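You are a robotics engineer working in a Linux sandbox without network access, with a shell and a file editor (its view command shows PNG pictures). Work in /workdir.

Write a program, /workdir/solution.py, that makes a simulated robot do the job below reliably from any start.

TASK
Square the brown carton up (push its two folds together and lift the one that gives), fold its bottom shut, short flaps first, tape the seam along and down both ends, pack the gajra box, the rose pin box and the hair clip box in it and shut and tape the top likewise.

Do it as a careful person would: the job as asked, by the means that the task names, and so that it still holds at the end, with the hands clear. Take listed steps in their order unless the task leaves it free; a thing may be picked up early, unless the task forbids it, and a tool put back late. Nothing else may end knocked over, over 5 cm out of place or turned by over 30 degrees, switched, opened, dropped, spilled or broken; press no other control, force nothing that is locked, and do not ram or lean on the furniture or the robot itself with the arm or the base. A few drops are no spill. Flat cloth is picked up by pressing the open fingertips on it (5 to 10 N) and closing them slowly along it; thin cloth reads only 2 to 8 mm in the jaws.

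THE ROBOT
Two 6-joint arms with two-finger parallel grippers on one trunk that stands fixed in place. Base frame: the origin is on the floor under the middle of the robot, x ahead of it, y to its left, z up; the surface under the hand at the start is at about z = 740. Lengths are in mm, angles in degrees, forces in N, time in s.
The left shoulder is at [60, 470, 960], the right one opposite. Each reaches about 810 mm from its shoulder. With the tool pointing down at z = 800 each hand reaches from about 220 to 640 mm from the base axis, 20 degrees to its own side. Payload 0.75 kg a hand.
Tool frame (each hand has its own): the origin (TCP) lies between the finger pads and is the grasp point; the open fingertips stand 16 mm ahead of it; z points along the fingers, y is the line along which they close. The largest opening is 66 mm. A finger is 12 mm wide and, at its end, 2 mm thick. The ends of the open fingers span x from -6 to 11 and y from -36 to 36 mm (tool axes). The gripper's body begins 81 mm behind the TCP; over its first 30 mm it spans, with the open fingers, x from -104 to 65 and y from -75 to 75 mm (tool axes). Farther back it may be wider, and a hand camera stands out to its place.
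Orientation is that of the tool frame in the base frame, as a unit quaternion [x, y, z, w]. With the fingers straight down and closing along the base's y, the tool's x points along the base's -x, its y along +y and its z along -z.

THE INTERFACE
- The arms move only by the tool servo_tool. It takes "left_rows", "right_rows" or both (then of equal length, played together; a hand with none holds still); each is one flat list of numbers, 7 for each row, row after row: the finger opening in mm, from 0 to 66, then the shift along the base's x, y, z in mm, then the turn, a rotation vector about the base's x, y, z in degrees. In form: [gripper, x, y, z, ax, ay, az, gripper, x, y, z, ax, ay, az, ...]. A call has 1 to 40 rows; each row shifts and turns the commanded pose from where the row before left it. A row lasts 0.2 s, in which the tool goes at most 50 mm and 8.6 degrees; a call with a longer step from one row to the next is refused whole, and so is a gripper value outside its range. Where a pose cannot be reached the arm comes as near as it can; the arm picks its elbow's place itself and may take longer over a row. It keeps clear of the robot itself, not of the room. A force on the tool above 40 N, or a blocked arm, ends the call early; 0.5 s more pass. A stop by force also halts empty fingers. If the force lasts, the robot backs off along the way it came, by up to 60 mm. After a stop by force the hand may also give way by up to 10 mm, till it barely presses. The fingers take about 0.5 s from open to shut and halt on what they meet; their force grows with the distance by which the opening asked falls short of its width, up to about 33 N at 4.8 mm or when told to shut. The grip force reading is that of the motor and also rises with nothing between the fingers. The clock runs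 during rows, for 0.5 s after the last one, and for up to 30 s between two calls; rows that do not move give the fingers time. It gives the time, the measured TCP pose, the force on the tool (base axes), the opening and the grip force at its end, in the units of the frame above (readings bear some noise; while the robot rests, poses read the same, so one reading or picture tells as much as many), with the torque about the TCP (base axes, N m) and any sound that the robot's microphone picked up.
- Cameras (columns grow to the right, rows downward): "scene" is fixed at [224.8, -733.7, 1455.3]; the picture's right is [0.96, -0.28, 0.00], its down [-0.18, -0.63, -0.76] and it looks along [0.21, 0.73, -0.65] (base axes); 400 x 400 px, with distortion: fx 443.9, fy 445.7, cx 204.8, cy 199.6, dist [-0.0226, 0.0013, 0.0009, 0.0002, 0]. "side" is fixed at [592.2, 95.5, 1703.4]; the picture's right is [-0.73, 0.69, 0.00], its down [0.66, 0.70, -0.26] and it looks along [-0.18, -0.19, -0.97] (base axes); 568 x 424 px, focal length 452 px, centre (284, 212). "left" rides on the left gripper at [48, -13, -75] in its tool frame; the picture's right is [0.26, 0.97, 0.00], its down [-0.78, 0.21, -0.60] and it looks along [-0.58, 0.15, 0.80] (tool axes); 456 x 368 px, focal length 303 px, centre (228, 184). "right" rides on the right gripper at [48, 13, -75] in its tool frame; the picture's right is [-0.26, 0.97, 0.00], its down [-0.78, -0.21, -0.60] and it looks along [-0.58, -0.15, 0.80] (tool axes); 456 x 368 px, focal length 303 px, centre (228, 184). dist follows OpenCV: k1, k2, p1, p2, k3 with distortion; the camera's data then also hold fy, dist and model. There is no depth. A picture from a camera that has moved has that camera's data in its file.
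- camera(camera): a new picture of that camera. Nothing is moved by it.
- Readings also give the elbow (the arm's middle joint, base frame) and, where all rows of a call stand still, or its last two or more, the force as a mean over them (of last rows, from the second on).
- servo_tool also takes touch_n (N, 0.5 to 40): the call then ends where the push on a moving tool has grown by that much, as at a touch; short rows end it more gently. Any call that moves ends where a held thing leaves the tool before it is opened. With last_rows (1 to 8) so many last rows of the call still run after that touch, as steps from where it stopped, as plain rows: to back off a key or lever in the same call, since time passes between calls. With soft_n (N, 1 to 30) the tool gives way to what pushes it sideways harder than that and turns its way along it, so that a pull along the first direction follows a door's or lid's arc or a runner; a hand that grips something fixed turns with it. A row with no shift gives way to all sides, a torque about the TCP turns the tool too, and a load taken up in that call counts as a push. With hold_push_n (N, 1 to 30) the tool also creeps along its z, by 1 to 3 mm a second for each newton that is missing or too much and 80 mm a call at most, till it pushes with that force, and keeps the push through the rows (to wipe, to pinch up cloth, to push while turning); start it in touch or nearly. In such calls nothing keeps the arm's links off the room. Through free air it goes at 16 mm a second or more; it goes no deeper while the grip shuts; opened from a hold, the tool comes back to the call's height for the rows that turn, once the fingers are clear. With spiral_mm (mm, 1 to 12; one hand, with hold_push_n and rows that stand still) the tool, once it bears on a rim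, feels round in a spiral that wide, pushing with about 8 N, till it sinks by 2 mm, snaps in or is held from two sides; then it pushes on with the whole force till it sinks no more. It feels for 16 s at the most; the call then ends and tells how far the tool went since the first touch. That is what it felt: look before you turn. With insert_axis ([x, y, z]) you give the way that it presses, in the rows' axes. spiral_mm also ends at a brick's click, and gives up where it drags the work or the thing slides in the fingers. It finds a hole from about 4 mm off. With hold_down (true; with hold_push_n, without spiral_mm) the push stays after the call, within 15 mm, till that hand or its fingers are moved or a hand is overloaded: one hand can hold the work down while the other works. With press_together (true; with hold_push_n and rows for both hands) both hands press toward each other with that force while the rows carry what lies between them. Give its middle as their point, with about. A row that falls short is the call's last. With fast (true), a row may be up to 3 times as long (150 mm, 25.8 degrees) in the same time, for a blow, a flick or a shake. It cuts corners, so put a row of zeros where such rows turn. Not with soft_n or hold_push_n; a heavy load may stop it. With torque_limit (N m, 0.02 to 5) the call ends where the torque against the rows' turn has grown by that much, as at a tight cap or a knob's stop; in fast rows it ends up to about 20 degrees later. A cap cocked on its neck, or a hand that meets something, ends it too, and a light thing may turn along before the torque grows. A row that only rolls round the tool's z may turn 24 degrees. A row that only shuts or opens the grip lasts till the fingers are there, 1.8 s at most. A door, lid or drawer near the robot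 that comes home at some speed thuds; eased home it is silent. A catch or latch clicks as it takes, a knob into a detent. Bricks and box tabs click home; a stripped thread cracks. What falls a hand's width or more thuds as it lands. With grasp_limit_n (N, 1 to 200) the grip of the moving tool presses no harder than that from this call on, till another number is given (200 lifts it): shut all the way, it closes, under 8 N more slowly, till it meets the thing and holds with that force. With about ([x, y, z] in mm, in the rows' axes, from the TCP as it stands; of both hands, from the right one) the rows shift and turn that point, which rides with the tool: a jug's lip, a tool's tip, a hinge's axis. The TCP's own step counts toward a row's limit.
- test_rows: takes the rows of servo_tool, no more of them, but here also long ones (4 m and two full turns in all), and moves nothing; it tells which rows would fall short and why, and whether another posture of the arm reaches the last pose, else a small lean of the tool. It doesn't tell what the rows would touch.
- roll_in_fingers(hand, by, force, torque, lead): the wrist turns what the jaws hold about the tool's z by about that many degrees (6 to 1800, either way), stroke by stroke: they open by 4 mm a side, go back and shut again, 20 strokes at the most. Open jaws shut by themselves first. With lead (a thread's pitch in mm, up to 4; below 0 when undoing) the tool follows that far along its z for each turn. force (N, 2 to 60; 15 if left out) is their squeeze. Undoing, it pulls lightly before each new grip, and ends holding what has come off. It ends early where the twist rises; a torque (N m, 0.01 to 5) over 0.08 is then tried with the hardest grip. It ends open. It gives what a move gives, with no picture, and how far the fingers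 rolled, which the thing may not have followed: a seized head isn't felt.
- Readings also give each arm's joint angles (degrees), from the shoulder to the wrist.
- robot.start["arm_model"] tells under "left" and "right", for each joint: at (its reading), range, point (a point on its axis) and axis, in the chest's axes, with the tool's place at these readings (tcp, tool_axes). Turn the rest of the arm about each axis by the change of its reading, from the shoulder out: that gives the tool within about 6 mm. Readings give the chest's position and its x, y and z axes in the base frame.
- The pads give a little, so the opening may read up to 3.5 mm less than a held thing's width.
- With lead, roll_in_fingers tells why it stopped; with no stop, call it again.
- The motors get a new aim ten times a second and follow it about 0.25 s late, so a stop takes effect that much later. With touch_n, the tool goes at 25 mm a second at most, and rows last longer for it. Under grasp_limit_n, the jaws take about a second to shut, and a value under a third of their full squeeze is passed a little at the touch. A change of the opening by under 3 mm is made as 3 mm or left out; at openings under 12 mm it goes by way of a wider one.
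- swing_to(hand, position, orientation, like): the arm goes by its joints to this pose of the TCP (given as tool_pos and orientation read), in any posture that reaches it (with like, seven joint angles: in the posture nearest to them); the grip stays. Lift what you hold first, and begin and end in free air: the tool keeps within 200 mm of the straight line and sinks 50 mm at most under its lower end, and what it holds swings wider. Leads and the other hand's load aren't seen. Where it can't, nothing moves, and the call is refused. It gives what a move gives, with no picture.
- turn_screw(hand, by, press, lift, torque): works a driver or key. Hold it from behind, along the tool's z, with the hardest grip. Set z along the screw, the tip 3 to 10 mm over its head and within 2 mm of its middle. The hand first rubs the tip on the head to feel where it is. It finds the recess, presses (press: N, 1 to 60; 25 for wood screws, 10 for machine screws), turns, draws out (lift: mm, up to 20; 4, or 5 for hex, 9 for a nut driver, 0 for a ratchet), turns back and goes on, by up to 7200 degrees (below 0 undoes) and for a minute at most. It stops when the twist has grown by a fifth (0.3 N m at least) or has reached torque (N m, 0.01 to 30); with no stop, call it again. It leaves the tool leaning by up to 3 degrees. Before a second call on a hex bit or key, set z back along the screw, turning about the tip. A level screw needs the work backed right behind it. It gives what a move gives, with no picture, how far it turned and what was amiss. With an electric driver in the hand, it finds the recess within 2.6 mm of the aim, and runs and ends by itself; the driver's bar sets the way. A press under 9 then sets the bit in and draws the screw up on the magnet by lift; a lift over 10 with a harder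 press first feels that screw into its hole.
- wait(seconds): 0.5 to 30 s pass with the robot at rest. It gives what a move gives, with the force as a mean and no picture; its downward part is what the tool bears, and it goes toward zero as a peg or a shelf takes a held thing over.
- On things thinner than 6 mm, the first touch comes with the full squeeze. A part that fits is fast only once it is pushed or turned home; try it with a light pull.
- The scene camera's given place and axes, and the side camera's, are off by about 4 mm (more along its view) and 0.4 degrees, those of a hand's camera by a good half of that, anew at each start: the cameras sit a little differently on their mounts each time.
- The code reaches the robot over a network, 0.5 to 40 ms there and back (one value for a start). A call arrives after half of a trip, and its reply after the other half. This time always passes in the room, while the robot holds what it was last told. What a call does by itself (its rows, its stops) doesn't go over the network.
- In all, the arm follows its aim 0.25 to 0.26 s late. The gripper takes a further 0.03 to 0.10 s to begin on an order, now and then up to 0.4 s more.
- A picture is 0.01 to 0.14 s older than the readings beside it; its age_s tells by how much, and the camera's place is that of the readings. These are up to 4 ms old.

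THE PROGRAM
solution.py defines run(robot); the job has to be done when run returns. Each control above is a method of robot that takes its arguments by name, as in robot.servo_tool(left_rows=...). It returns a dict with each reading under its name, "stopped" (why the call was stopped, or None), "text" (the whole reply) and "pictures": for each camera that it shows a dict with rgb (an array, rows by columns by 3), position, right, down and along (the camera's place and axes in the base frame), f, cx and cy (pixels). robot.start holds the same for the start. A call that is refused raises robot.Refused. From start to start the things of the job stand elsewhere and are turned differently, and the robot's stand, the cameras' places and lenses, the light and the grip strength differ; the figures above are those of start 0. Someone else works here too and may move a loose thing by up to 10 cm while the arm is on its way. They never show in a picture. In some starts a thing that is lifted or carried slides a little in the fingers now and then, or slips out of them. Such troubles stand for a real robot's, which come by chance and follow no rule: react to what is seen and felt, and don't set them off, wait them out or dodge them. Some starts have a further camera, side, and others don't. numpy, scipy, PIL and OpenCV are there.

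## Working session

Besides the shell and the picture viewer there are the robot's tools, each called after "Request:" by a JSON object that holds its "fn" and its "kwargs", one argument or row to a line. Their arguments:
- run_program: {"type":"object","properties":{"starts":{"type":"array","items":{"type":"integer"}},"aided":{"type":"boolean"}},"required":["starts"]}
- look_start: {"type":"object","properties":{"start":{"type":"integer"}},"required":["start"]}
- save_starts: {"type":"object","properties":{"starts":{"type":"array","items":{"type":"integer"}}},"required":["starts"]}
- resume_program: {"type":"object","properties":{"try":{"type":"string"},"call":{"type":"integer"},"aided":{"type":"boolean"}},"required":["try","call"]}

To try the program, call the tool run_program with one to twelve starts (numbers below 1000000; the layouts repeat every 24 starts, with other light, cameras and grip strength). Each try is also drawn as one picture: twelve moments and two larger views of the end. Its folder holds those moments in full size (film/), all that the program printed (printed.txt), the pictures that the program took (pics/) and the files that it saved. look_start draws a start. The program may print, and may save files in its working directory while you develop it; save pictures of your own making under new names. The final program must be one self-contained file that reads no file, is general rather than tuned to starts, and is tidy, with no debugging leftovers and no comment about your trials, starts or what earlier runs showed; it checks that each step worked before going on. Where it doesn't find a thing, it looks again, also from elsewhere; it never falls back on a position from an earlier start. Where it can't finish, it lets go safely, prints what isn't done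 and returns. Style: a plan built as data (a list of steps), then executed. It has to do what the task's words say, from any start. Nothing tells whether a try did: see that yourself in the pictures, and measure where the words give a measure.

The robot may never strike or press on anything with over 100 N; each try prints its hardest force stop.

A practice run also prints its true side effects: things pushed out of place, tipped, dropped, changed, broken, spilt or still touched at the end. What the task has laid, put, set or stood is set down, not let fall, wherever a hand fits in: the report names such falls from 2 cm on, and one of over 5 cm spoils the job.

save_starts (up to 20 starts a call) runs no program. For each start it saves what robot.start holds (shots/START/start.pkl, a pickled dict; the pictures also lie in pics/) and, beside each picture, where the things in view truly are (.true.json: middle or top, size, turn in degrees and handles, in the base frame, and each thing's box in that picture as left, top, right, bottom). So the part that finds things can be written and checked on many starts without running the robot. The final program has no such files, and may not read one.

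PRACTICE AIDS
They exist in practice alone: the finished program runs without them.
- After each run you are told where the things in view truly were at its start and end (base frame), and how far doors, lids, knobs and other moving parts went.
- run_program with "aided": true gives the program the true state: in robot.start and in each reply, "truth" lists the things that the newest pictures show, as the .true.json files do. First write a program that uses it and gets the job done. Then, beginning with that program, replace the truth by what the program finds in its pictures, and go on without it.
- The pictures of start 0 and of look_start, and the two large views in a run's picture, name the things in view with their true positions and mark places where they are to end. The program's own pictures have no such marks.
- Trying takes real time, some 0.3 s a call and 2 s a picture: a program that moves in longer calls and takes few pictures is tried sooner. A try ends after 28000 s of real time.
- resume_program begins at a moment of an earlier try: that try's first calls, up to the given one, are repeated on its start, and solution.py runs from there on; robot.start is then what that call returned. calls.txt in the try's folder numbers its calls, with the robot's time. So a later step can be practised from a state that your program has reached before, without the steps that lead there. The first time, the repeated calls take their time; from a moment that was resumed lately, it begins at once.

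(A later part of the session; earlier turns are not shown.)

```bash
cd /workdir && sed -n 760,1020p src/job.py; cat src/moves.py
```

```text
                G, (tip, R) = replace(nose, swing=nose.aside / 3.3).axes(), self.rig.pose("right")
                self.gun_hold = Way(G.T @ (tip - nose.at(0, nose.aside, nose.z)), G.T @ R, self.rig.width("right"))
                if height < 40 and max(abs(nose.aside), abs(nose.z - expected.z)) < 8:
                    return
        raise Trouble("the gun's roller does not get over the seam")

    def roll(self, *places, step=6, **pose):
        """Takes the roller through places given as along, height and lean. Returns how often tape unrolled."""
        before = self.rig.rips
        self.must(right=[self.roller(*place, **pose) for place in places], step=step, turn=4, rest=1)
        return self.rig.rips - before

    def roll_top(self, first, last, aside):
        """Sets the roller down on the seam and draws it along, keeping up the pressure. The handle leans the way it
        goes, so that the drag does not twist the gun. The touch also tells how far the gun has slid in the fingers."""
        def comfort(pose):
            ways = [self.roller(along, height, lean, **pose) for along in (first, last) for height in (45, -10)]
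            return min(margin("right", ways, self.rig.q["right"]), 5) - pose["skew"] / 12 - pose["tilt"] / 3

        lean = 12 + 11 * np.sign(last)
        pose = max((dict(aside=aside, skew=skew, tilt=tilt) for skew in (0, 6, 12) for tilt in (0, 4, 8, 12)), key=comfort)
        self.roll((first, 45, 12), step=14, **pose)
        height, rips, touches = 4, 0, []
        for along in np.linspace(first, last, 1 + abs(last - first) // 25):
            for attempt in range(8 if abs(along) < 85 else 1):
                moving = along != first
                rips += self.roll((along, height, lean if moving else 12), drag=2 * np.sign(last) * moving, **pose)
                lag = self.rig.lag("right")[2]
                touch, height = height + lag, max(height - np.clip(20 - lag, -4, 8), -40)
                if lag > 17:
                    break
            touches.append(touch)
        self.roll((last, 45, lean), step=10, **pose)
        self.gun_hold.tip[0] -= np.median(touches) - ROLLER
        return rips

    def roll_wall(self, end, aside):
        """Sets the roller against a short wall and presses until the tape unrolls: at the near wall by moving in, at
        the far one by twisting the hand. The gun gives way by prying the fingers open. Returns in how many places tape
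        unrolled."""
        self.find_carton(hands=["left"])
        rig, offset, shut = self.rig, np.zeros(3), self.gun_hold.grip
        along, lean, tilt, advance, turn = (116, 60, 30, 6, 0) if end > 0 else (110, -12, 0, 0, 3.5)
        approach = [(0, 60, 15), (end * 138, 40, max(lean, 0))]
        self.roll(*approach, step=12, aside=aside, tilt=tilt)
        twist = max(3.3 * (rig.width("right") - shut), 0)

        def twisted(along, height, offset=0):
            way = self.roller(end * along, height, lean, aside)
            return Way(way.tip + offset, rot(np.cross(Z, az(self.carton.yaw)), end * twist) @ way.R, 0, GUN_WEIGHT)

        def press(height, tries):
            nonlocal along, twist, offset
            before = rig.rips
            for attempt in range(tries):
                self.must(right=twisted(along, height, offset), step=5, turn=3, rest=1)
                if rig.rips > before:
                    return True
                offset = np.clip(offset + 0.8 * (twisted(along, height).tip - rig.pose("right")[0]), -20, 20)
                pried = rig.width("right") - shut
                if pried < 5.5 and np.linalg.norm(rig.lag("right")) < 45:
                    along, twist = along - advance, max(twist + turn, 3.3 * pried)
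            return False

        self.must(right=twisted(138, -20), step=12, turn=4)
        done = press(-20, 9) and 1 + (press(-45, 2) or press(5, 4))
        self.roll((end * 138, -20, lean), aside=aside)
        self.roll(*approach[::-1], step=12, aside=aside, tilt=tilt)
        return done

    def until_taped(self, part, least, stroke):
        """Repeats a stroke, more to one side or the other, until the tape has unrolled often enough."""
        for aside in self.aside + vec(0, 18, -18, 36, -36):
            if part not in self.taped and stroke(aside) >= least:
                self.aside, self.taped = aside, self.taped | {part}
        if part not in self.taped:
            raise Trouble(f"the tape does not stick to the {part}")

    def tack_seam(self):
        """Tapes a patch over the seam, so that the left hand can go over to holding the carton from the side."""
        rig = self.rig
        find = self.eyes.sight_along(self.carton)
        self.take_gun()
        self.gun_hold = Way(vec(-185, 33, -18), rot(Y, -8) @ DOWN @ HALF_TURN)
        ready = self.roller(-70, 60, 15)
        self.glide("right", [joints("right", ready.tip, ready.R, rig.q["right"])], 0, GUN_WEIGHT)
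        self.aim_gun(find)
        self.aside = 0
        self.until_taped("seam's far half", 4, lambda aside: self.roll_top(-8, -110, aside))
        self.roll((-145, 55, -5), step=12)
        self.must(left=rig.goal["left"].shifted(Z * 50), step=12)
        self.rest("left")
        hinge, o = self.find_carton().hinge("left")
        hold = Way(hinge + Z * CARD - o * 16, leaning(-o, 52), 50)
        self.go("left", hold.shifted(Z * 35, 50))
        self.must(left=[hold, hold.shifted(0, 50, -Z * 6), hold.shifted(0, 50, -Z * 18)], step=4, rest=2)

    def tape_seam(self):
        self.find_carton(hands=["left"])
        self.until_taped("seam's near half", 6, lambda aside: self.roll_top(-42, 110, aside))
        self.until_taped("far wall", 2, lambda aside: self.roll_wall(-1, aside))
        self.until_taped("near wall", 2, lambda aside: self.roll_wall(1, aside))

    def end_taping(self):
        if "right" in self.held:
            self.must(left=self.rig.goal["left"].shifted(Z * 60 + self.carton.hinge("left")[1] * 30), step=12)
            self.put_gun()
            self.rest("left")
        for attempt in range(3):
            self.fetch_gun()
            if self.find_gun().apart(self.gun_home) < 36 + 20 * self.attempt:
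                return
            self.must(right=self.grip_gun().shifted(Z * 160, 0, GUN_WEIGHT), step=12)
            self.put_gun()
        raise Trouble("the gun does not get back to its place")

    # ------------------------------------------------------------ turning over and packing

    def push_aside(self):
        """Pushes the shut carton to the right, where both hands get at its long walls."""
        def beside(carton, gap):
            o = carton.hinge("left")[1]
            return Way(carton.at(z=850) + o * (78 + gap), leaning(-o, 50), 66)

        spot = self.fold_spot(-110)
        for attempt in range(4):
            carton = self.find_carton()
            if carton.y < spot.y + 20 or carton.stance == "upright":
                return
            goal = replace(carton, x=spot.x, y=spot.y, yaw=176)
            self.go("left", beside(carton, 25))
            self.must(left=[beside(carton, 0), beside(goal, 0), beside(goal, 30)], step=6)
            self.carton = goal
            self.rest("left")
        raise Trouble("the carton does not slide")

    def turn_over(self):
        """Clamps the long walls between both hands and rolls the carton over."""
        carton, goal = self.carton, self.fold_spot()
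        if carton.stance == "upright":
            return
        o, middle, height = carton.hinge("left")[1], carton.at(z=829), 826
        shift = (goal.at() - carton.at()) * vec(1, 0, 0)
        best = (-np.inf, None)
        for way_round, rolls in product((1, -1), product((1, -1), repeat=2)):
            paths = {}
            for hand, side, roll in zip(HANDS, (1, -1), rolls):
                def at(gap, force, z, angle, f=0):
                    tip = (middle + shift * f + o * side * (WIDTH / 2 + CARD + gap)) * vec(1, 1, 0) + Z * z
                    return Way(tip, rot(o, angle * way_round) @ tool(-o * side, Z * roll), 22, -o * side * force)
                paths[hand] = ([at(22, 0, 829, 0), at(0, 8, 829, 0), at(0, 8, 865, 0)]
                               + [at(0, 8, 895, angle, angle / 180) for angle in range(20, 161, 20)]
                               + [at(0, 8, 865, 180, 1), at(0, 8, height, 180, 1), at(25, 0, height, 180, 1)])
            play = sum(min(margin(hand, path), clearance(path, self.obstacles(carton)[1:]), 20) for hand, path in paths.items())
            best = max(best, (play, paths), key=lambda option: option[0])
        paths = best[1]
        for hand in HANDS:
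            self.go(hand, paths[hand][0])
        self.confirm(carton)
        self.must(**{hand: path[1] for hand, path in paths.items()}, step=4, rest=3)
        self.must(**{hand: path[2:-1] for hand, path in paths.items()}, step=8, turn=5, rest=2)
        self.carton, self.taped = Carton(goal.x, carton.y, carton.yaw, "upright", 90), set()
        self.must(**{hand: path[-1] for hand, path in paths.items()}, step=3, rest=1)
        self.rest()
        self.find_carton()

    def bend_left_flap(self, tilts, stroke, leave):
        """Strokes the left flap with the left fingertips. The stroke and the way back are given outward and upward
        from the crease, the stroke with its push."""
        (hinge, o), options = self.carton.hinge("left"), []
        for turn, tilt in product((0, 15, 30, -15), tilts):
            R = leaning(rot(Z, turn) @ -o, tilt)
            ways = [Way(hinge + o * a + Z * b, R, 0, o * c + Z * d) for a, b, c, d in stroke]
            options.append((abs(turn) / 10 + abs(tilt - tilts[0]) / 5, ways, ways))
        ways = self.pick("left", options, "the long flap", self.carton)
        self.go("left", ways[0])
        self.must(left=ways[1:], step=5, rest=15)
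        self.must(left=[Way(hinge + o * a + Z * b, ways[0].R) for a, b in leave], step=10)

    def open_flap(self):
        """Bends the left long flap outward to make room for the hand."""
        self.find_carton()
        hold = self.hold_right_flap(self.pack_spot(), -8)
        self.bend_left_flap((35, 45, 25), ((-15, 95, 0, 0), (-25, 50, 0, 0), (5, 42, 2, 0), (30, 28, 2, -2),
                                           (42, 5, 0, -4), (42, -18, 0, -4)), ((42, 27), (42, 82)))
        self.carton.left = -60
        self.rest("left")
        self.carry(self.pack_spot(), hold)
        self.rest("right")
        if self.find_carton("left").left > -35:
            raise Trouble("the long flap does not stay open")

    def raise_flap(self):
        """Pushes the left long flap back up against the folded short ones."""
        self.find_carton()
        hold = self.hold_right_flap(self.seam_spot(), 15)
        self.bend_left_flap((65, 55), ((110, -15, 0, 0), (52, -12, 0, 0), (50, 12, -1, 1), (35, 36, -2, 1),
                                       (5, 48, -3, 0), (-12, 48, -4, 0)), ((30, 48), (85, 55)))
        self.carton.left = -15
        self.rest("left")
        self.carry(self.seam_spot(), hold, 4)
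        self.rest("right")
        if self.find_carton("left").left < -35:
            raise Trouble("the long flap does not stay up")

    def hand_over(self, name):
        """The left hand sets a box down beside the carton, where the right one can grip it."""
        self.bring_to(self.pack_spot())
        for attempt in range(4):
            if name in self.boxes and self.carton.blocks()[0].distance(self.find_box(name).at(z=800)) < -20:
                self.packed.append(self.boxes.pop(name))
            if name not in self.boxes:
                return
            others = self.obstacles(self.boxes[name])
            if choose("right", self.packing_grips(self.boxes[name]), others):
                return
            box, grip = self.take_box("left", name, self.grips)
            options = []
            for x, inside, yaw in product(np.arange(30, 200, 15), (15, 30, 45, 70), range(0, 360, 20)):
                y = SHOULDER["right"][1] + np.sqrt((597 - inside)**2 - (self.front + x - SHOULDER["right"][0])**2)
                spot = replace(box, x=self.front + x, y=y, yaw=yaw)
                if self.is_free(spot, others[2:], 12):
                    value = max(ease("right", [way.shifted(shift, 66) for shift in (X * 8, Y * 8, -Y * 12)], others)
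                                for _, (_, way), _ in self.packing_grips(spot))
                    way = box_grip(spot, **grip)
                    options.append((2 * (24 - value), [way.shifted(Z * 50, 66), way.shifted(0, 66)], spot))
            self.put_box("left", choose("left", options, others) or box, grip)
            self.rest("left")
        raise Trouble(f"the {name} does not get to the right hand")

    def pack(self, name, slot):
        """Puts a box in crosswise. At the carton's ends the hand has to tilt."""
        if name not in self.boxes:
            return
        carton = self.find_carton()
        box, grip = self.take_box("right", name, self.packing_grips)
        t, o = az(carton.yaw), carton.hinge("left")[1]
        upright = box_grip(replace(box, x=carton.x, y=carton.y, yaw=azimuth(o), foot=TABLE + 2 * CARD), **grip)
        seat = Way(upright.tip + t * 57 * slot + Z * (10 * abs(slot) + 3) + o * ((WIDTH - box.size[0]) / 2 - 13),
                   rot(np.cross(Z, t), -25 * slot) @ upright.R)
        up = seat.R[:, 2] / seat.R[2, 2]
        ways = [seat.shifted(up * height + o * across)
                for height, across in ((185, 24), (145, 24), (105, 0), (50, 0), (30, 0), (15, 0), (0, 0))]
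        self.go("right", ways[0], [self.boxes[name]], self.load(box, grip))
        self.confirm(carton)
        self.must(right=ways[1:4], step=7, rest=1)
        for way in ways[4:]:
            self.must(right=way, step=6, rest=1)
            if self.rig.lag("right")[2] > 13:
                break
        self.release("right", min(box.size[1] + 12, 66))
        self.packed.append(self.boxes.pop(name))
        self.must(right=[way.shifted(0) for way in ways[3::-1]], step=12)
        self.rest("right")

    def packing_grips(self, box):
        for turn in (0, 180):
            turned, grip = replace(box, yaw=box.yaw + turn), dict(tilt=0, along=12, side=0, depth=15)
            way = box_grip(turned, **grip)
            yield 0, [way.shifted(Z * 50, 66), way.shifted(0, 66)], (turned, grip)

# ---------------------------------------------------------------- planning free moves


def clearance(ways, blocks, opening=None, load=None):
    """The least distance of a hand, and of the points it carries, from some blocks."""
    points = []
    for way in ways:
        opening = opening if way.grip is None else way.grip
        local = hand_points(opening or 0) if load is None else np.r_[hand_points(opening or 0), load]
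        points.append(way.tip + local @ way.R.T)
    return min([block.distance(np.concatenate(points)).min() for block in blocks], default=np.inf)


def ease(hand, ways, blocks):
    """Up to 24 for a path that keeps off the arm's limits and the blocks; 0 where it cannot be taken."""
    room = min(clearance(densely(ways), blocks), 12)
    play = min(margin(hand, ways), 12) if room > 0 else 0
    return room + play if play > 0 else 0


def choose(hand, options, blocks=()):
    """Of (cost, waypoints, result) options, the result that is easiest for its cost."""
    best = (-np.inf, None)
    for cost, ways, result in sorted(options, key=lambda option: option[0]):
        if 24 - cost <= best[0]:
            break
        value = ease(hand, ways, blocks)
        if value and value - cost > best[0]:
            best = (value - cost, result)
    return best[1]


def joint_path(hand, stops):
    """Joint angles in small steps through these postures."""
    path = []
    for a, b in zip(stops, stops[1:]):
        count = 1 + int(np.abs((b - a) / vec(4, 5, 5, 7, 7, 7)).max())
        path += [a + (b - a) * t for t in np.arange(1, count + 1) / count]
    return path


def route(hand, first, last, blocks, opening, load=None):
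    """Postures to pass between two postures so as to keep clear of the blocks."""
    def lifted(q, height):
        tip, R = chain(hand, q)[:2]
        return joints(hand, tip + Z * height, R, q)

    def room(path):
        return clearance([Way(*chain(hand, q)[:2]) for q in path], blocks, opening, load)

    enough, best = min(25, room([first, last]) - 3), (-np.inf, None)
    for up, over, back in sorted(product((0, 50, 110, 180), (0, 50, 110, 180), (0, 15, 35)),
                                 key=lambda option: option[0] + option[1] + 6 * option[2]):
        a, b = lifted(first, up), lifted(last, over)
        stops = [first, a, (a + b) / 2 - vec(0, back, 0, 0, 0, 0), b, last]
        if all(np.all(np.abs(q - stop)[3:] < 45) and q[4] < 122 for q, stop in ((a, first), (b, last))):
            best = max(best, (room(joint_path(hand, stops)), stops), key=lambda option: option[0])
        if best[0] >= enough:
            break
    return best[1]


def touch_down(way):
    """Waypoints that ease a hand down onto something hard and then build up its push."""
    return ([way.shifted(Z * height, way.grip) for height in range(15, -1, -3)]
            + [way.shifted(0, way.grip, way.push * share) for share in (0.3, 0.65, 1)])


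def box_grip(box, tilt=0, along=0, side=0, depth=20):
    """The fingertips' pose for holding a box across its width."""
    return Way(box.at(along, 0, box.foot + box.size[2] - depth), rot(az(box.yaw), side) @ leaning(az(box.yaw), tilt))


def carried(way, frame):
    """A function that gives the waypoint for other places of a frame (origin, axes) that is fixed to the hand."""
    tip, R = frame[1].T @ (way.tip - frame[0]), frame[1].T @ way.R
    return lambda origin, axes, **more: Way(origin + axes @ tip, axes @ R, **more)


def wall_frame(carton):
    """The frame of the long wall by which the carton is stood up and carried."""
    (hinge, out), k = carton.hinge("right"), carton.frame()[3]
    return hinge, np.column_stack([np.cross(out, k), out, k])


def gun_grip(gun):
    """The fingertips' pose for holding the lying gun by its handle."""
    tip, R = gun.at(-43, -18, TABLE + 3), rot(Z, gun.yaw) @ DOWN @ HALF_TURN
    roll = joints("right", tip, R)[5]
    return Way(tip, R @ rot(Z, np.clip(roll, -167, 167) - roll), 55)


def gun_axes(t, lean):
    """The axes of the gun hanging nose down, leaning toward the direction t in which it travels."""
    nose, flank = -Z * cos(lean) - t * sin(lean), np.cross(Z, t)
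    return np.column_stack([nose, np.cross(flank, nose), flank])
```

```bash
cd /workdir && cat src/dev.py; cat x7.py; cat tr.sh lg.sh lv.sh
```

```text
import pickle, builtins, traceback, time, json
np.set_printoptions(precision=0,suppress=True,linewidth=200)
_LOG=open('log.txt','a')
def print(*a,**k): builtins.print(*a,file=_LOG,flush=True,**k)
TRUTH={}; SHOTS=[]; SNAPS=[]; OPT=globals().get('OPT',{})
class Spy:
    def __init__(s,robot): s.r=robot; s.start=robot.start; s.Refused=robot.Refused; s.last=robot.start; s.n=OPT.get('call',0); s.take(robot.start)
    def take(s,r):
        for t in r.get('truth',[]): TRUTH[t['name']]=t; t['n']=s.n
        if 'left_tool_pos' in r: s.last=r
        for k in r:
            if 'out of reach' in k: print('   SHORT',k[:5],r[k][:130])
        if r.get('heard') and (OPT.get('verbose') or set(r['heard'].split(', '))!={'rip'}): print('   HEARD',r['heard'].replace(', ',' '))
        if r.get('stopped'): print('   STOPPED',r['stopped'][:110])
        return r
    def __getattr__(s,name):
        if name.startswith('__'): raise AttributeError(name)
        def f(**kw):
            s.n+=1; r=s.take(getattr(s.r,name)(**kw))
            if name=='camera': SHOTS.append((s.n,kw['camera'],{k:v for k,v in s.last.items() if k not in('text','pictures','arm_model','truth')},dict(TRUTH)))
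            return r
        return f
def true_carton(like):
    T=TRUTH
    if 'brown carton left wall' not in T or 'brown carton back wall' not in T: return None
    L,B=T['brown carton left wall'],T['brown carton back wall']; e=vec(*B['centre'])-vec(*B['pivot']); k=vec(*L['axis']); a=L['now']
    pl=vec(*L['pivot']); pb=vec(*B['pivot']); e=unit(e); c=2*vec(*L['centre'])-pl; s=unit(vec(*L['centre'])-pl)
    F=T.get('brown carton'); m=(vec(*F['centre'])+vec(*B['centre']))/2 if F and F.get('n')==B.get('n') else vec(*B['centre'])+(vec(*L['centre'])-pl)*np.sign((vec(*L['centre'])-pb)@(vec(*L['centre'])-pl))
    yaw=like.yaw+wrap(azimuth(e)-like.yaw,180); out=replace(like,x=m[0],y=m[1],yaw=yaw,shear=a if like.stance!='upright' else 180-a); out.z=m[2]; out.tilt=np.degrees(np.arccos(abs(k[2])))
    if like.stance!='lying':
        for n in('front','back','left','right'):
            f=T.get(f"brown carton {n} {'top' if like.stance=='upright' else 'bottom'} flap")
            if f: d=vec(*f['pivot'])-m; setattr(out,SIDES[int(round((azimuth(d)-yaw)/90))%4],f['now'])
    return out
def cs(c): return f"{c.x:.0f},{c.y:.0f},{c.yaw:.0f} sh{c.shear:.0f}"+(f" f{c.near:.0f},{c.right:.0f},{c.far:.0f},{c.left:.0f}" if c.stance!='lying' else '')
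def truegun(R):
    from scipy.optimize import least_squares
    g=TRUTH['red tape gun']; cc=vec(*g['centre']); d=cc-vec(*g['handles'][0]); G0=R@HALF_TURN@DOWN
    G=rmat(least_squares(lambda w:np.r_[rmat(w)@G0@vec(93.7,17.8,0)-d,(np.degrees(np.arccos((rmat(w)@G0)[2,2]))-g['tilt'])*1.5,.3*w@G0[:,0]],vec(0,0,0)).x)@G0
    return cc+G@vec(141.5,-50.5,0),G,G0
def status(job):
    rig=job.rig; o=f"[{rig.reading['time_s']:.0f}|{rig.robot.n}]"
    for h in HANDS:
        p,R=rig.pose(h)
        if h in job.rests and np.linalg.norm(p-job.rests[h].tip)<30: continue
        if h not in OPT.get('hands',HANDS): continue
        o+=f" {h[0].upper()}{p.round().astype(int)} e{(p-rig.goal[h].tip).round().astype(int)} F{rig.force(h).round().astype(int)} g{rig.width(h):.0f}"+(f" lag{lag:.0f}" if (lag:=np.linalg.norm(rig.sent[h][0]-p+R[:,2]*TIP))>25 else '')
    c=job.carton and true_carton(job.carton)
    if c: o+=' T '+cs(c)+(f' tilt{c.tilt:.0f}' if 1.5<c.tilt<88.5 else '')
    g=TRUTH.get('red tape gun')
    if g and g['tilt']>25 and job.carton:
        r,G,G0=truegun(rig.pose('right')[1]); r=r-c.at(z=c.hinge('left')[0][2]+CARD); t=az(c.yaw)
        o+=f" roller{vec(r@t,r@az(c.yaw-90),r[2])} lean{np.degrees(np.arctan2(-G[:,0]@t,-G[2,0])):.0f} sw{np.degrees(np.arcsin(G[:,0]@np.cross(t,Z))):.0f} tw{np.degrees(np.arcsin(G[:,2]@t)):.0f} rel{rvec(G.T@G0)} in{(rig.pose('right')[0]-truegun(rig.pose('right')[1])[0])@G}"
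    return o.replace('[ ','[').replace('  ',' ').replace('  ',' ')
def wrap_method(cls,name,after):
    f=getattr(cls,name)
    def g(s,*a,**k):
        r=f(s,*a,**k); after(s,r,*a,**k); return r
    setattr(cls,name,g)
def _fc(s,r,*a,**k):
    c=true_carton(r)
    if c and (OPT.get('all') or r.apart(c)>8 or abs(r.shear-c.shear)>6 or max(abs(r.left-c.left),abs(r.right-c.right))>15): print(f"  carton {cs(r)} err {r.x-c.x:.0f},{r.y-c.y:.0f},{r.yaw-c.yaw:.0f} T {cs(c)}")
def _th(name,r,tag):
    t=TRUTH.get(name)
    if t and r and not OPT.get('all') and np.hypot(r.x-t['centre'][0],r.y-t['centre'][1])+abs(wrap(r.yaw-t['yaw'],180))<7: return
    if t and r: print(f"  {tag} {name[:5]} {r.x:.0f},{r.y:.0f},{r.yaw:.0f} err {r.x-t['centre'][0]:.0f},{r.y-t['centre'][1]:.0f},{wrap(r.yaw-t['yaw'],180):.0f}")
    else: print(' ',tag,name,r and (round(r.x),round(r.y),round(r.yaw)))
wrap_method(Job,'find_carton',_fc)
wrap_method(Job,'find_flaps',_fc)
wrap_method(Job,'find_stance',lambda s,r:_fc(s,s.carton))
def _hm(s,thing):
    match=Match(s.views(),thing,100); share,area=match.share(thing); d=match.climb(thing,8,2,pull=2).apart(thing)
    if share<.8 or d>6: print(f'  moved? {type(thing).__name__} share {share:.2f} area {area:.0f} d {d:.0f}')
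    return area>1200 and (share<0.5 or d>15)
Eyes.has_moved=_hm
wrap_method(Job,'find_box',lambda s,r,n,*a:_th(n,r,'box'))
wrap_method(Job,'find_gun',lambda s,r,*a:_th('red tape gun',r,'gun'))
wrap_method(Eyes,'close_look',lambda s,r,h,t:_th(getattr(t,'name','red tape gun'),r,'close '+h))
def _cal(s,r):
    print(f"  table {s.front:.0f},{s.edge:.0f} leaflet {s.leaflet.x:.0f},{s.leaflet.y:.0f} carton {cs(s.carton)} T {cs(true_carton(s.carton)) if true_carton(s.carton) else ''}",*[np.array2string(v,precision=1) for v in [*s.rig.zero.values()]])
wrap_method(Job,'take_stock',lambda s,r,v:_cal(s,r))
JOB=[]; NT=[]; STEP=[0]
for _n in('roll_top','roll_wall'): wrap_method(Job,_n,lambda s,r,*a,n=_n:print(' ',n,a[0],round(a[-1]),'rips',r,f'g{s.rig.width("right"):.0f}'))
_sa=Eyes.sight_along
def _sight(s,c):
    f=_sa(s,c)
    def g(n):
        r=f(n); print('  nose',r and f'{r.aside:.0f},{r.z-n.z:.0f} sw{r.swing:.0f}',status(JOB[0]).split(' T ')[-1]); return r
    return g
Eyes.sight_along=_sight
def _mv(s,r,**k):
    if (OPT.get('verbose') or STEP[-1] in OPT.get('vs',())) and not k.get('free'):
        if OPT.get('verbose',0)>1: s.robot.camera(camera=OPT.get('cam','side'))
        print('  ',status(JOB[0]))
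wrap_method(Rig,'move',_mv)
_move=Rig.move
def _checked(s,**kw):
    for h in HANDS:
        if h in kw and not kw.get('free'):
            ws=kw[h] if isinstance(kw[h],list) else [kw[h]]; mg=margin(h,[s.goal[h]]+ws,s.q[h])
            if mg<0: print('   margin',h,ws[-1].tip.round(),s.q[h].round(),'->',joints(h,ws[-1].tip,ws[-1].R,s.q[h]).round(),round(mg))
    return _move(s,**kw)
Rig.move=_checked
def flat(o):
    if isinstance(o,(Job,Rig,Eyes,Way,Block,Thing)): return ('@',type(o).__name__,{k:flat(v) for k,v in o.__dict__.items() if k not in('robot','reading','first') and not(k=='rig' and isinstance(o,Eyes))})
    if isinstance(o,dict): return {k:flat(v) for k,v in o.items()}
    if isinstance(o,(list,tuple)): return [flat(v) for v in o]
    return o
def unflat(o):
    if isinstance(o,tuple) and len(o)==3 and isinstance(o[0],str) and o[0]=='@':
        x=object.__new__(globals()[o[1]]); x.__dict__.update({k:unflat(v) for k,v in o[2].items()}); return x
    if isinstance(o,dict): return {k:unflat(v) for k,v in o.items()}
    if isinstance(o,list): return [unflat(v) for v in o]
    return o
def run(robot):
    import zlib
    if OPT.get('states'): OPT.update(OPT['states'][min(OPT['states'],key=lambda t:abs(t-robot.start['time_s']))])
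    spy=Spy(robot); job=Job(spy); first=OPT.get('first',0); t0=time.time()
    if 'state' in OPT:
        st,T=pickle.loads(zlib.decompress(OPT['state'])); old=unflat(st); TRUTH.update(T)
        for k in('rig','eyes'): getattr(job,k).__dict__.update(old.__dict__.pop(k).__dict__)
        job.__dict__.update(old.__dict__)
    JOB.append(job); i=-1; LAST=OPT.get('last',99)
    class Done(Exception): pass
    def snap(i): SNAPS.append((i,spy.last['time_s'],spy.n,zlib.compress(pickle.dumps((flat(job),TRUTH)))))
    skip=[first]
    def logged(i,action):
        def f(job,*a):
            if i<skip[0]: return
            skip[0]=0; snap(i); STEP.append(i)
            if i>LAST: raise Done
            print(f'== {i} {action.__name__} {" ".join(str(x)[:5] for x in a)} {status(job)}')
            try: action(job,*a)
            except (Trouble,spy.Refused) as e:
                tb=traceback.extract_tb(e.__traceback__); print('!! TROUBLE',[f'{t.name}:{t.lineno}' for t in tb][1:][-4:])
                spy.camera(camera=job.eyes.fixed[-1]); print('  ',status(job))
                NT.append(i)
                if OPT.get('plain') or len(NT)>=OPT.get('cap',4) or NT.count(i)>=OPT.get('cap1',3): raise RuntimeError(str(e))
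                raise
        return f
    try:
        for name,steps in PLAN:
            mine=[]
            for action,*a in steps: i+=1; mine.append((logged(i,action),*a))
            if not execute(job,name,mine): print('!! GAVE UP',name); break
        else: snap(i+1); print('== END',status(job))
    except Done: print('== PAUSE',status(job))
    except Exception as e:
        tb=traceback.extract_tb(e.__traceback__); print('!! FAILED',repr(e),[f'{t.name}:{t.lineno}' for t in tb][-5:])
        for c in job.eyes.fixed: spy.camera(camera=c)
        print(status(job))
    print(f'real {time.time()-t0:.0f}s')
    pickle.dump((SNAPS,SHOTS),open('data.pkl','wb'))
def drops(s):
    import random
    rnd=random.Random(int(s.edge*7+s.gun.x)); rig=s.rig; s.bring_to(s.seam_spot())
    def tg():
        g=TRUTH['red tape gun']; return f"T {vec(*g['centre'])-(s.gun_home.x,s.gun_home.y,0)} yaw{g['yaw']:.0f} tilt{g['tilt']} n{rig.robot.n-g['n']}"
    for k,phase in enumerate(rnd.sample([0,1,1,2,3,4,4,5],8)):
        try:
            a,b,c,d=s.turning(); s.must(right=s.grip_gun().shifted(Z*160,push=GUN_WEIGHT),step=12)
            if phase==0: s.glide('right',[(a+rig.q['right'])/2],0,GUN_WEIGHT)
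            else: s.glide('right',[a,b][:phase],0,GUN_WEIGHT)
            if phase>2: rig.swing('right',c,GUN_WEIGHT)
            if phase>3:
                s.glide('right',[d],0,GUN_WEIGHT)
                for sq in(12,200): s.must(right=rig.goal['right'],rest=5,options={'grasp_limit_n':sq})
                rig.robot.camera(camera='right'); print('   eased',status(s).split(' T ')[-1])
            if phase==5: s.put_gun()
            else: s.release('right',66); s.rest('right')
            s.find_gun(); print(f'drop {phase} [{rig.robot.n}]',tg()); n=rig.robot.n
            s.fetch_gun()
            if rig.robot.n>n+3: print(f'  fetched [{rig.robot.n}]',tg())
        except (Trouble,rig.robot.Refused) as e:
            print('  trouble',e); s.let_go()
PLAN[2:]=[('drops',[(drops,)])]
#!/bin/bash
# tr.sh NNN [B] [M]: context of the first M troubles of each start of a run
for d in $(ls -d runs/$1_* | sort -V); do echo "## $d $(grep -c TROUBLE $d/log.txt) troubles; $(tail -2 $d/log.txt | cut -c1-60 | tr '\n' ' ')"; sed -E 's/ T [^r]*roller/ roller/; s/\.([ ]|\])/\1/g; s/ lag[0-9]+//g' $d/log.txt | grep -m${3:-1} -B${2:-5} -A2 TROUBLE | cut -c1-${W:-170}; done
#!/bin/bash
# lg.sh [pattern]: log of the newest run(s), short
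n=$(ls -d runs/* | tail -1 | cut -c6-8)
for d in runs/${1:-$n}_*; do echo "## $d"; cat $d/log.txt | sed -E 's/ T [^r]*roller/ roller/' | grep -E "${G:-.}" | grep -vE "${V:-^$}" | cut -c1-${W:-190} | tail -${N:-200}; done
#!/bin/bash
./lg.sh $1 | sed -E 's/ F\[[^]]*\]//g; s/ lag[0-9]+//g; s/\.([ ]|\])/\1/g; s/^ +\[[0-9]+\|[0-9]+\]//'
```

```bash
cd /workdir && cat src/head.py src/core.py
```

```text
"""Squares up a flat carton, folds and tapes its bottom, packs three boxes in it, and folds and tapes its top."""

import re
from dataclasses import dataclass, replace
from itertools import product

import cv2
import numpy as np
from scipy.optimize import least_squares
from scipy.spatial.transform import Rotation

# ---------------------------------------------------------------- geometry

X, Y, Z = np.eye(3)
HANDS = ("left", "right")
TABLE = 740.0


def vec(*values):
    return np.array(values, float)


def unit(v):
    return np.asarray(v, float) / np.linalg.norm(v)


def level(v):
    """The horizontal direction of a vector."""
    return unit(vec(v[0], v[1], 0))


def az(degrees):
    """The horizontal direction with this azimuth."""
    return vec(np.cos(np.radians(degrees)), np.sin(np.radians(degrees)), 0)


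def azimuth(v):
    return np.degrees(np.arctan2(v[1], v[0]))


def wrap(degrees, period=360):
    return (degrees + period / 2) % period - period / 2


def sin(degrees):
    return np.sin(np.radians(degrees))


def cos(degrees):
    return np.cos(np.radians(degrees))


def rmat(rotation_vector):
    return Rotation.from_rotvec(rotation_vector, degrees=True).as_matrix()


def rvec(R):
    return Rotation.from_matrix(R).as_rotvec(degrees=True)


def rot(axis, degrees):
    x, y, z = unit(axis)
    K = np.array([[0, -z, y], [z, 0, -x], [-y, x, 0]])
    return np.eye(3) + sin(degrees) * K + (1 - cos(degrees)) * K @ K


def slerp(A, B, t):
    return rmat(rvec(B @ A.T) * t) @ A


def tool(z, y):
    """The tool frame whose fingers point along z and close along y."""
    z = unit(z)
    y = unit(y - z * np.dot(y, z))
    return np.column_stack([np.cross(y, z), y, z])


def leaning(d, tilt):
    """Fingers side by side, tilted from straight down toward the direction d."""
    return tool(unit(d) * sin(tilt) - Z * cos(tilt), np.cross(Z, d))


DOWN = tool(-Z, Y)
HALF_TURN = rot(Z, 180)

# ---------------------------------------------------------------- the arms

SHOULDER = {"left": vec(60, 470, 960), "right": vec(60, -470, 960)}
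MIRROR = {"left": -1, "right": 1}
UPPER_ARM, FOREARM, HAND, TIP = vec(60, 0, 300), 300.0, 215.7, 16.0
FLANGE = np.array([[0, 0, 1], [0, 1, 0], [-1, 0, 0.0]])
STIFFNESS = vec(60, 250, 220, 30, 100, 30)  # N m per radian
FRICTION = vec(0.28, 0.57, 0.49, 0.11, 0.10, 0.27)  # degrees that a moving joint trails
SAG = vec(0, 1.0, 1.25, 7.0, 5.0, 0)  # degrees per metre of lever


def chain(hand, q):
    """Fingertip place, tool frame, and each joint's place and axis at joint angles q."""
    s = MIRROR[hand]
    waist = rot(Z, s * q[0])
    elbow = SHOULDER[hand] + waist @ rot(Y, q[1]) @ UPPER_ARM
    fore = waist @ rot(Y, q[1] + q[2] - 90) @ rot(X, s * q[3])
    wrist = elbow + fore[:, 0] * FOREARM
    R = fore @ rot(Y, q[4]) @ rot(X, s * q[5]) @ FLANGE
    places = np.array([SHOULDER[hand], SHOULDER[hand], elbow, wrist, wrist, wrist])
    axes = np.array([s * Z, waist[:, 1], waist[:, 1], s * fore[:, 0], fore[:, 1], s * R[:, 2]])
    return wrist + R[:, 2] * HAND, R, places, axes


def joints(hand, tip, R, near=None):
    """Joint angles for a fingertip pose, with the wrist bent down or else as near as may be to other angles.
    Beyond the reach they are those of the stretched arm."""
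    s = MIRROR[hand]
    w = tip - R[:, 2] * HAND - SHOULDER[hand]
    upper = np.linalg.norm(UPPER_ARM)
    d = min(np.linalg.norm(w), upper + FOREARM - 1)
    at_shoulder = np.degrees(np.arccos((upper**2 + d**2 - FOREARM**2) / (2 * upper * d)))
    at_elbow = np.degrees(np.arccos((upper**2 + FOREARM**2 - d**2) / (2 * upper * FOREARM)))
    crank = np.degrees(np.arctan2(UPPER_ARM[0], UPPER_ARM[2]))
    q2 = 90 - np.degrees(np.arctan2(w[2], np.hypot(w[0], w[1]))) - at_shoulder - crank
    q3 = 180 - at_elbow + crank
    M = (rot(Z, azimuth(w)) @ rot(Y, q2 + q3 - 90)).T @ R @ FLANGE.T
    q4, q6 = np.degrees(np.arctan2([M[1, 0], M[0, 1]], [-M[2, 0], M[0, 2]]))
    q = vec(s * azimuth(w), q2, q3, s * q4, np.degrees(np.arccos(np.clip(M[0, 0], -1, 1))), s * q6)
    if near is None:
        return q
    both = [near + wrap(p - near) for p in (q, q * vec(1, 1, 1, 1, -1, 1) + vec(0, 0, 0, 180, 0, 180))]
    return min(both, key=lambda p: np.abs(p - near).sum())


def densely(ways):
    """The waypoints, with more in between."""
    yield ways[0]
    for a, b in zip(ways, ways[1:]):
        count = 1 + int(max(np.linalg.norm(b.tip - a.tip) / 30, np.linalg.norm(rvec(b.R @ a.R.T)) / 15))
        yield from (a.toward(b, (i + 1) / count) for i in range(count))


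def margin(hand, ways, near=None):
    """How far, roughly in degrees, a path stays from the arm's limits (below 0: beyond them)."""
    least = np.inf
    for way in densely(ways):
        q = near = joints(hand, way.tip, way.R, near)
        reach = np.linalg.norm(way.tip - way.R[:, 2] * HAND - SHOULDER[hand])
        least = min(least, (597 - reach) / 2, 68 - q[1], 150 - q[2], 168 - abs(q[3]),
                    116 - q[4], q[4] + 98, abs(q[4]) - 12, 171 - abs(q[5]))
    return least


def give(hand, q, push):
    """Degrees by which the joints yield to the arm's weight and to the hand's push."""
    tip, R, places, axes = chain(hand, q)

    def lever(point, force):
        return np.sum(np.cross(point - places, force) * axes, axis=1) / 1000

    elbow, wrist = places[2], places[3]
    weight = (lever(wrist + R[:, 2] * 80, -Z) + lever((elbow + wrist) / 2, -Z) * vec(0, 1, 1, 0, 0, 0)
              + lever(elbow, -Z) * vec(0, 1.5, 0, 0, 0, 0))
    return SAG * weight - np.degrees(lever(tip, push) / STIFFNESS)


class Way:
    """A waypoint: fingertip place, tool frame, opening (None keeps it) and the hand's push."""

    def __init__(self, tip, R, grip=None, push=(0, 0, 0)):
        self.tip, self.R, self.grip, self.push = np.asarray(tip, float), R, grip, np.asarray(push, float)

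    def shifted(self, by, grip=None, push=(0, 0, 0)):
        return Way(self.tip + by, self.R, grip, push)

    def toward(self, end, share):
        return Way(self.tip + (end.tip - self.tip) * share, slerp(self.R, end.R, share),
                   self.grip if end.grip is None else end.grip, self.push + (end.push - self.push) * share)


class Trouble(Exception):
    """A step did not work."""


class Rig:
    """Moves the fingertips along waypoints, making up for the joints' zero errors, sag and friction."""

    def __init__(self, robot):
        self.robot = robot
        self.reading = robot.start
        self.sent, self.goal, self.q, self.aim, self.slack = {}, {}, {}, {}, {}
        self.zero = {hand: np.zeros(6) for hand in HANDS}
        self.relaxed, self.rips, self.stop = set(), 0, ""
        for hand in HANDS:
            self.restart(hand, 66.0)
            self.sent[hand] = (vec(*self.reading[hand + "_tool_pos"]) + Z * 8, DOWN)

    def note(self, reply):
        self.reading = reply
        self.rips += reply.get("heard", "").count("rip")
        return reply

    def read_angles(self, hand):
        R = Rotation.from_quat(self.reading[hand + "_orientation"]).as_matrix()
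        rough = np.delete(vec(*self.reading[hand + "_joint angles"]), 2)
        return joints(hand, vec(*self.reading[hand + "_tool_pos"]) + R[:, 2] * TIP, R, rough)

    def angles(self, hand):
        return self.read_angles(hand) + self.zero[hand]

    def pose(self, hand):
        return chain(hand, self.angles(hand))[:2]

    def set_zero(self, hand, zero):
        self.q[hand], self.zero[hand] = self.q[hand] + zero - self.zero[hand], zero
        self.goal[hand] = Way(*chain(hand, self.q[hand])[:2], self.goal[hand].grip)

    def force(self, hand):
        return vec(*self.reading.get(hand + "_mean force", self.reading[hand + "_ft_force"]))

    def lag(self, hand):
        return self.pose(hand)[0] - self.goal[hand].tip

    def width(self, hand):
        return self.reading[hand + "_grip_width"]

    def restart(self, hand, grip):
        """After a stop the robot takes the measured pose as its command."""
        self.goal[hand] = Way(*self.pose(hand), grip)
        q = self.q[hand] = self.angles(hand)
        self.aim[hand], self.slack[hand] = q - self.zero[hand] - give(hand, q, np.zeros(3)), np.zeros(6)
        self.sent[hand] = self.command(hand, self.goal[hand])

    def command(self, hand, way):
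        """The TCP pose to ask for so that the hand gets to this waypoint."""
        q = self.q[hand] = joints(hand, way.tip, way.R, self.q[hand])
        aim = q - self.zero[hand] - give(hand, q, way.push)
        self.slack[hand] = np.clip(self.slack[hand] + (aim - self.aim[hand]) / 0.4, -1, 1)
        self.aim[hand] = aim
        tip, R = chain(hand, aim + FRICTION * self.slack[hand] * (abs(q[4]) > 8))[:2]
        return tip - R[:, 2] * TIP, R

    def subdivide(self, paths, step, turn):
        """The hands' waypoints side by side, in steps of a row's length."""
        plan, starts = [], self.goal
        for i in range(max(map(len, paths.values()))):
            ends = {hand: path[min(i, len(path) - 1)] for hand, path in paths.items()}
            count = 1 + int(max(max(np.linalg.norm(end.tip - starts[hand].tip) / step,
                                    np.linalg.norm(rvec(end.R @ starts[hand].R.T)) / turn)
                                for hand, end in ends.items()) - 1e-6)
            plan += [{hand: starts[hand].toward(end, (j + 1) / count) for hand, end in ends.items()}
                     for j in range(count)]
            starts = plan[-1]
        return plan

    def play(self, plan, options):
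        """Plays as much of a plan as fits in one call. Returns for each row how much of the plan lay before it."""
        held = {hand: self.goal[hand] for hand in self.relaxed}
        rows, marks = {hand: [] for hand in {**held, **plan[0]}}, []
        for mark, ways in enumerate(plan):
            if len(marks) > 34:
                break
            steps = {}
            for hand, way in {**held, **ways}.items():
                p, R = self.command(hand, way)
                steps[hand] = np.r_[p - self.sent[hand][0], rvec(R @ self.sent[hand][1].T)]
                self.goal[hand], self.sent[hand] = way, (p, R)
            parts = 1 + int(max(max(np.linalg.norm(s[:3]) / 48, np.linalg.norm(s[3:]) / 8.3) for s in steps.values()))
            marks += [mark] * parts
            for hand, s in steps.items():
                rows[hand] += [float(self.goal[hand].grip), *(s / parts).tolist()] * parts
        self.relaxed = set()
        self.note(self.robot.servo_tool(**{hand + "_rows": rows[hand] for hand in rows}, **options))
        return marks

    def move(self, step=30, turn=6, rest=0, free=0, options=None, **paths):
        """Plays each hand's waypoints, together. A free move also corrects that share of what the model missed.
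        Returns whether it ran to its end; it goes on where a row fell only a little short."""
        plan = self.subdivide({hand: path if isinstance(path, list) else [path] for hand, path in paths.items()},
                              step, turn)
        plan += plan[-1:] * rest
        while plan:
            widths = {hand: self.width(hand) for hand in paths}
            marks = self.play(plan, options or {})
            done = marks[-1] + 1
            self.stop = self.reading["stopped"] or "".join(str(self.reading[key]) for key in self.reading if "out of reach" in key)
            if self.stop:
                short = [float(mm) + 2 * float(turn) for mm, turn in re.findall(r"short by (\S+) mm and (\S+)", self.stop)]
                kept = all(self.goal[hand].grip > 0 or widths[hand] < 1 or self.width(hand) > max(0.6 * widths[hand], 1)
                           for hand in paths)
                goals, self.relaxed = dict(self.goal), set(HANDS)
                for hand in HANDS:
                    self.restart(hand, goals[hand].grip)
                if not (max(short) < 16 if short else "left the tool" in self.stop and kept):
                    self.goal.update({hand: goals[hand] for hand in HANDS if hand not in paths})
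                    return False
                row = re.search(r"row (\d+)", self.stop)
                done = marks[min(int(row[1]), len(marks)) - 1] + 1 if row else done
                self.goal = goals
            plan = plan[done:]
        for hand in set(paths) - self.relaxed if free else ():
            (tip, R), goal, (p, S) = self.pose(hand), self.goal[hand], self.sent[hand]
            miss = tip - R[:, 2] * TIP - goal.tip + goal.R[:, 2] * TIP
            self.sent[hand] = (p + miss * free, S @ slerp(np.eye(3), goal.R.T @ R, free))
        return True

    def swing(self, hand, q, push=(0, 0, 0)):
        """Goes by the joints to a posture; unlike a move, this can pass the straight wrist."""
        self.q[hand], goal = q, Way(*chain(hand, q)[:2], self.goal[hand].grip, push)
        p, R = self.command(hand, goal)
        self.note(self.robot.swing_to(hand=hand, position=p.tolist(), like=np.insert(self.aim[hand], 2, 0).tolist(),
                                      orientation=Rotation.from_matrix(R).as_quat().tolist()))
        self.sent[hand], self.goal[hand] = (p, R), goal

    def shift(self, hand, by, grip=None, **how):
        return self.move(**{hand: self.goal[hand].shifted(by, grip)}, **how)

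    def grip(self, hand, opening, rest=3):
        goal = self.goal[hand]
        return self.move(**{hand: goal.shifted(0, opening, goal.push)}, rest=rest)
```

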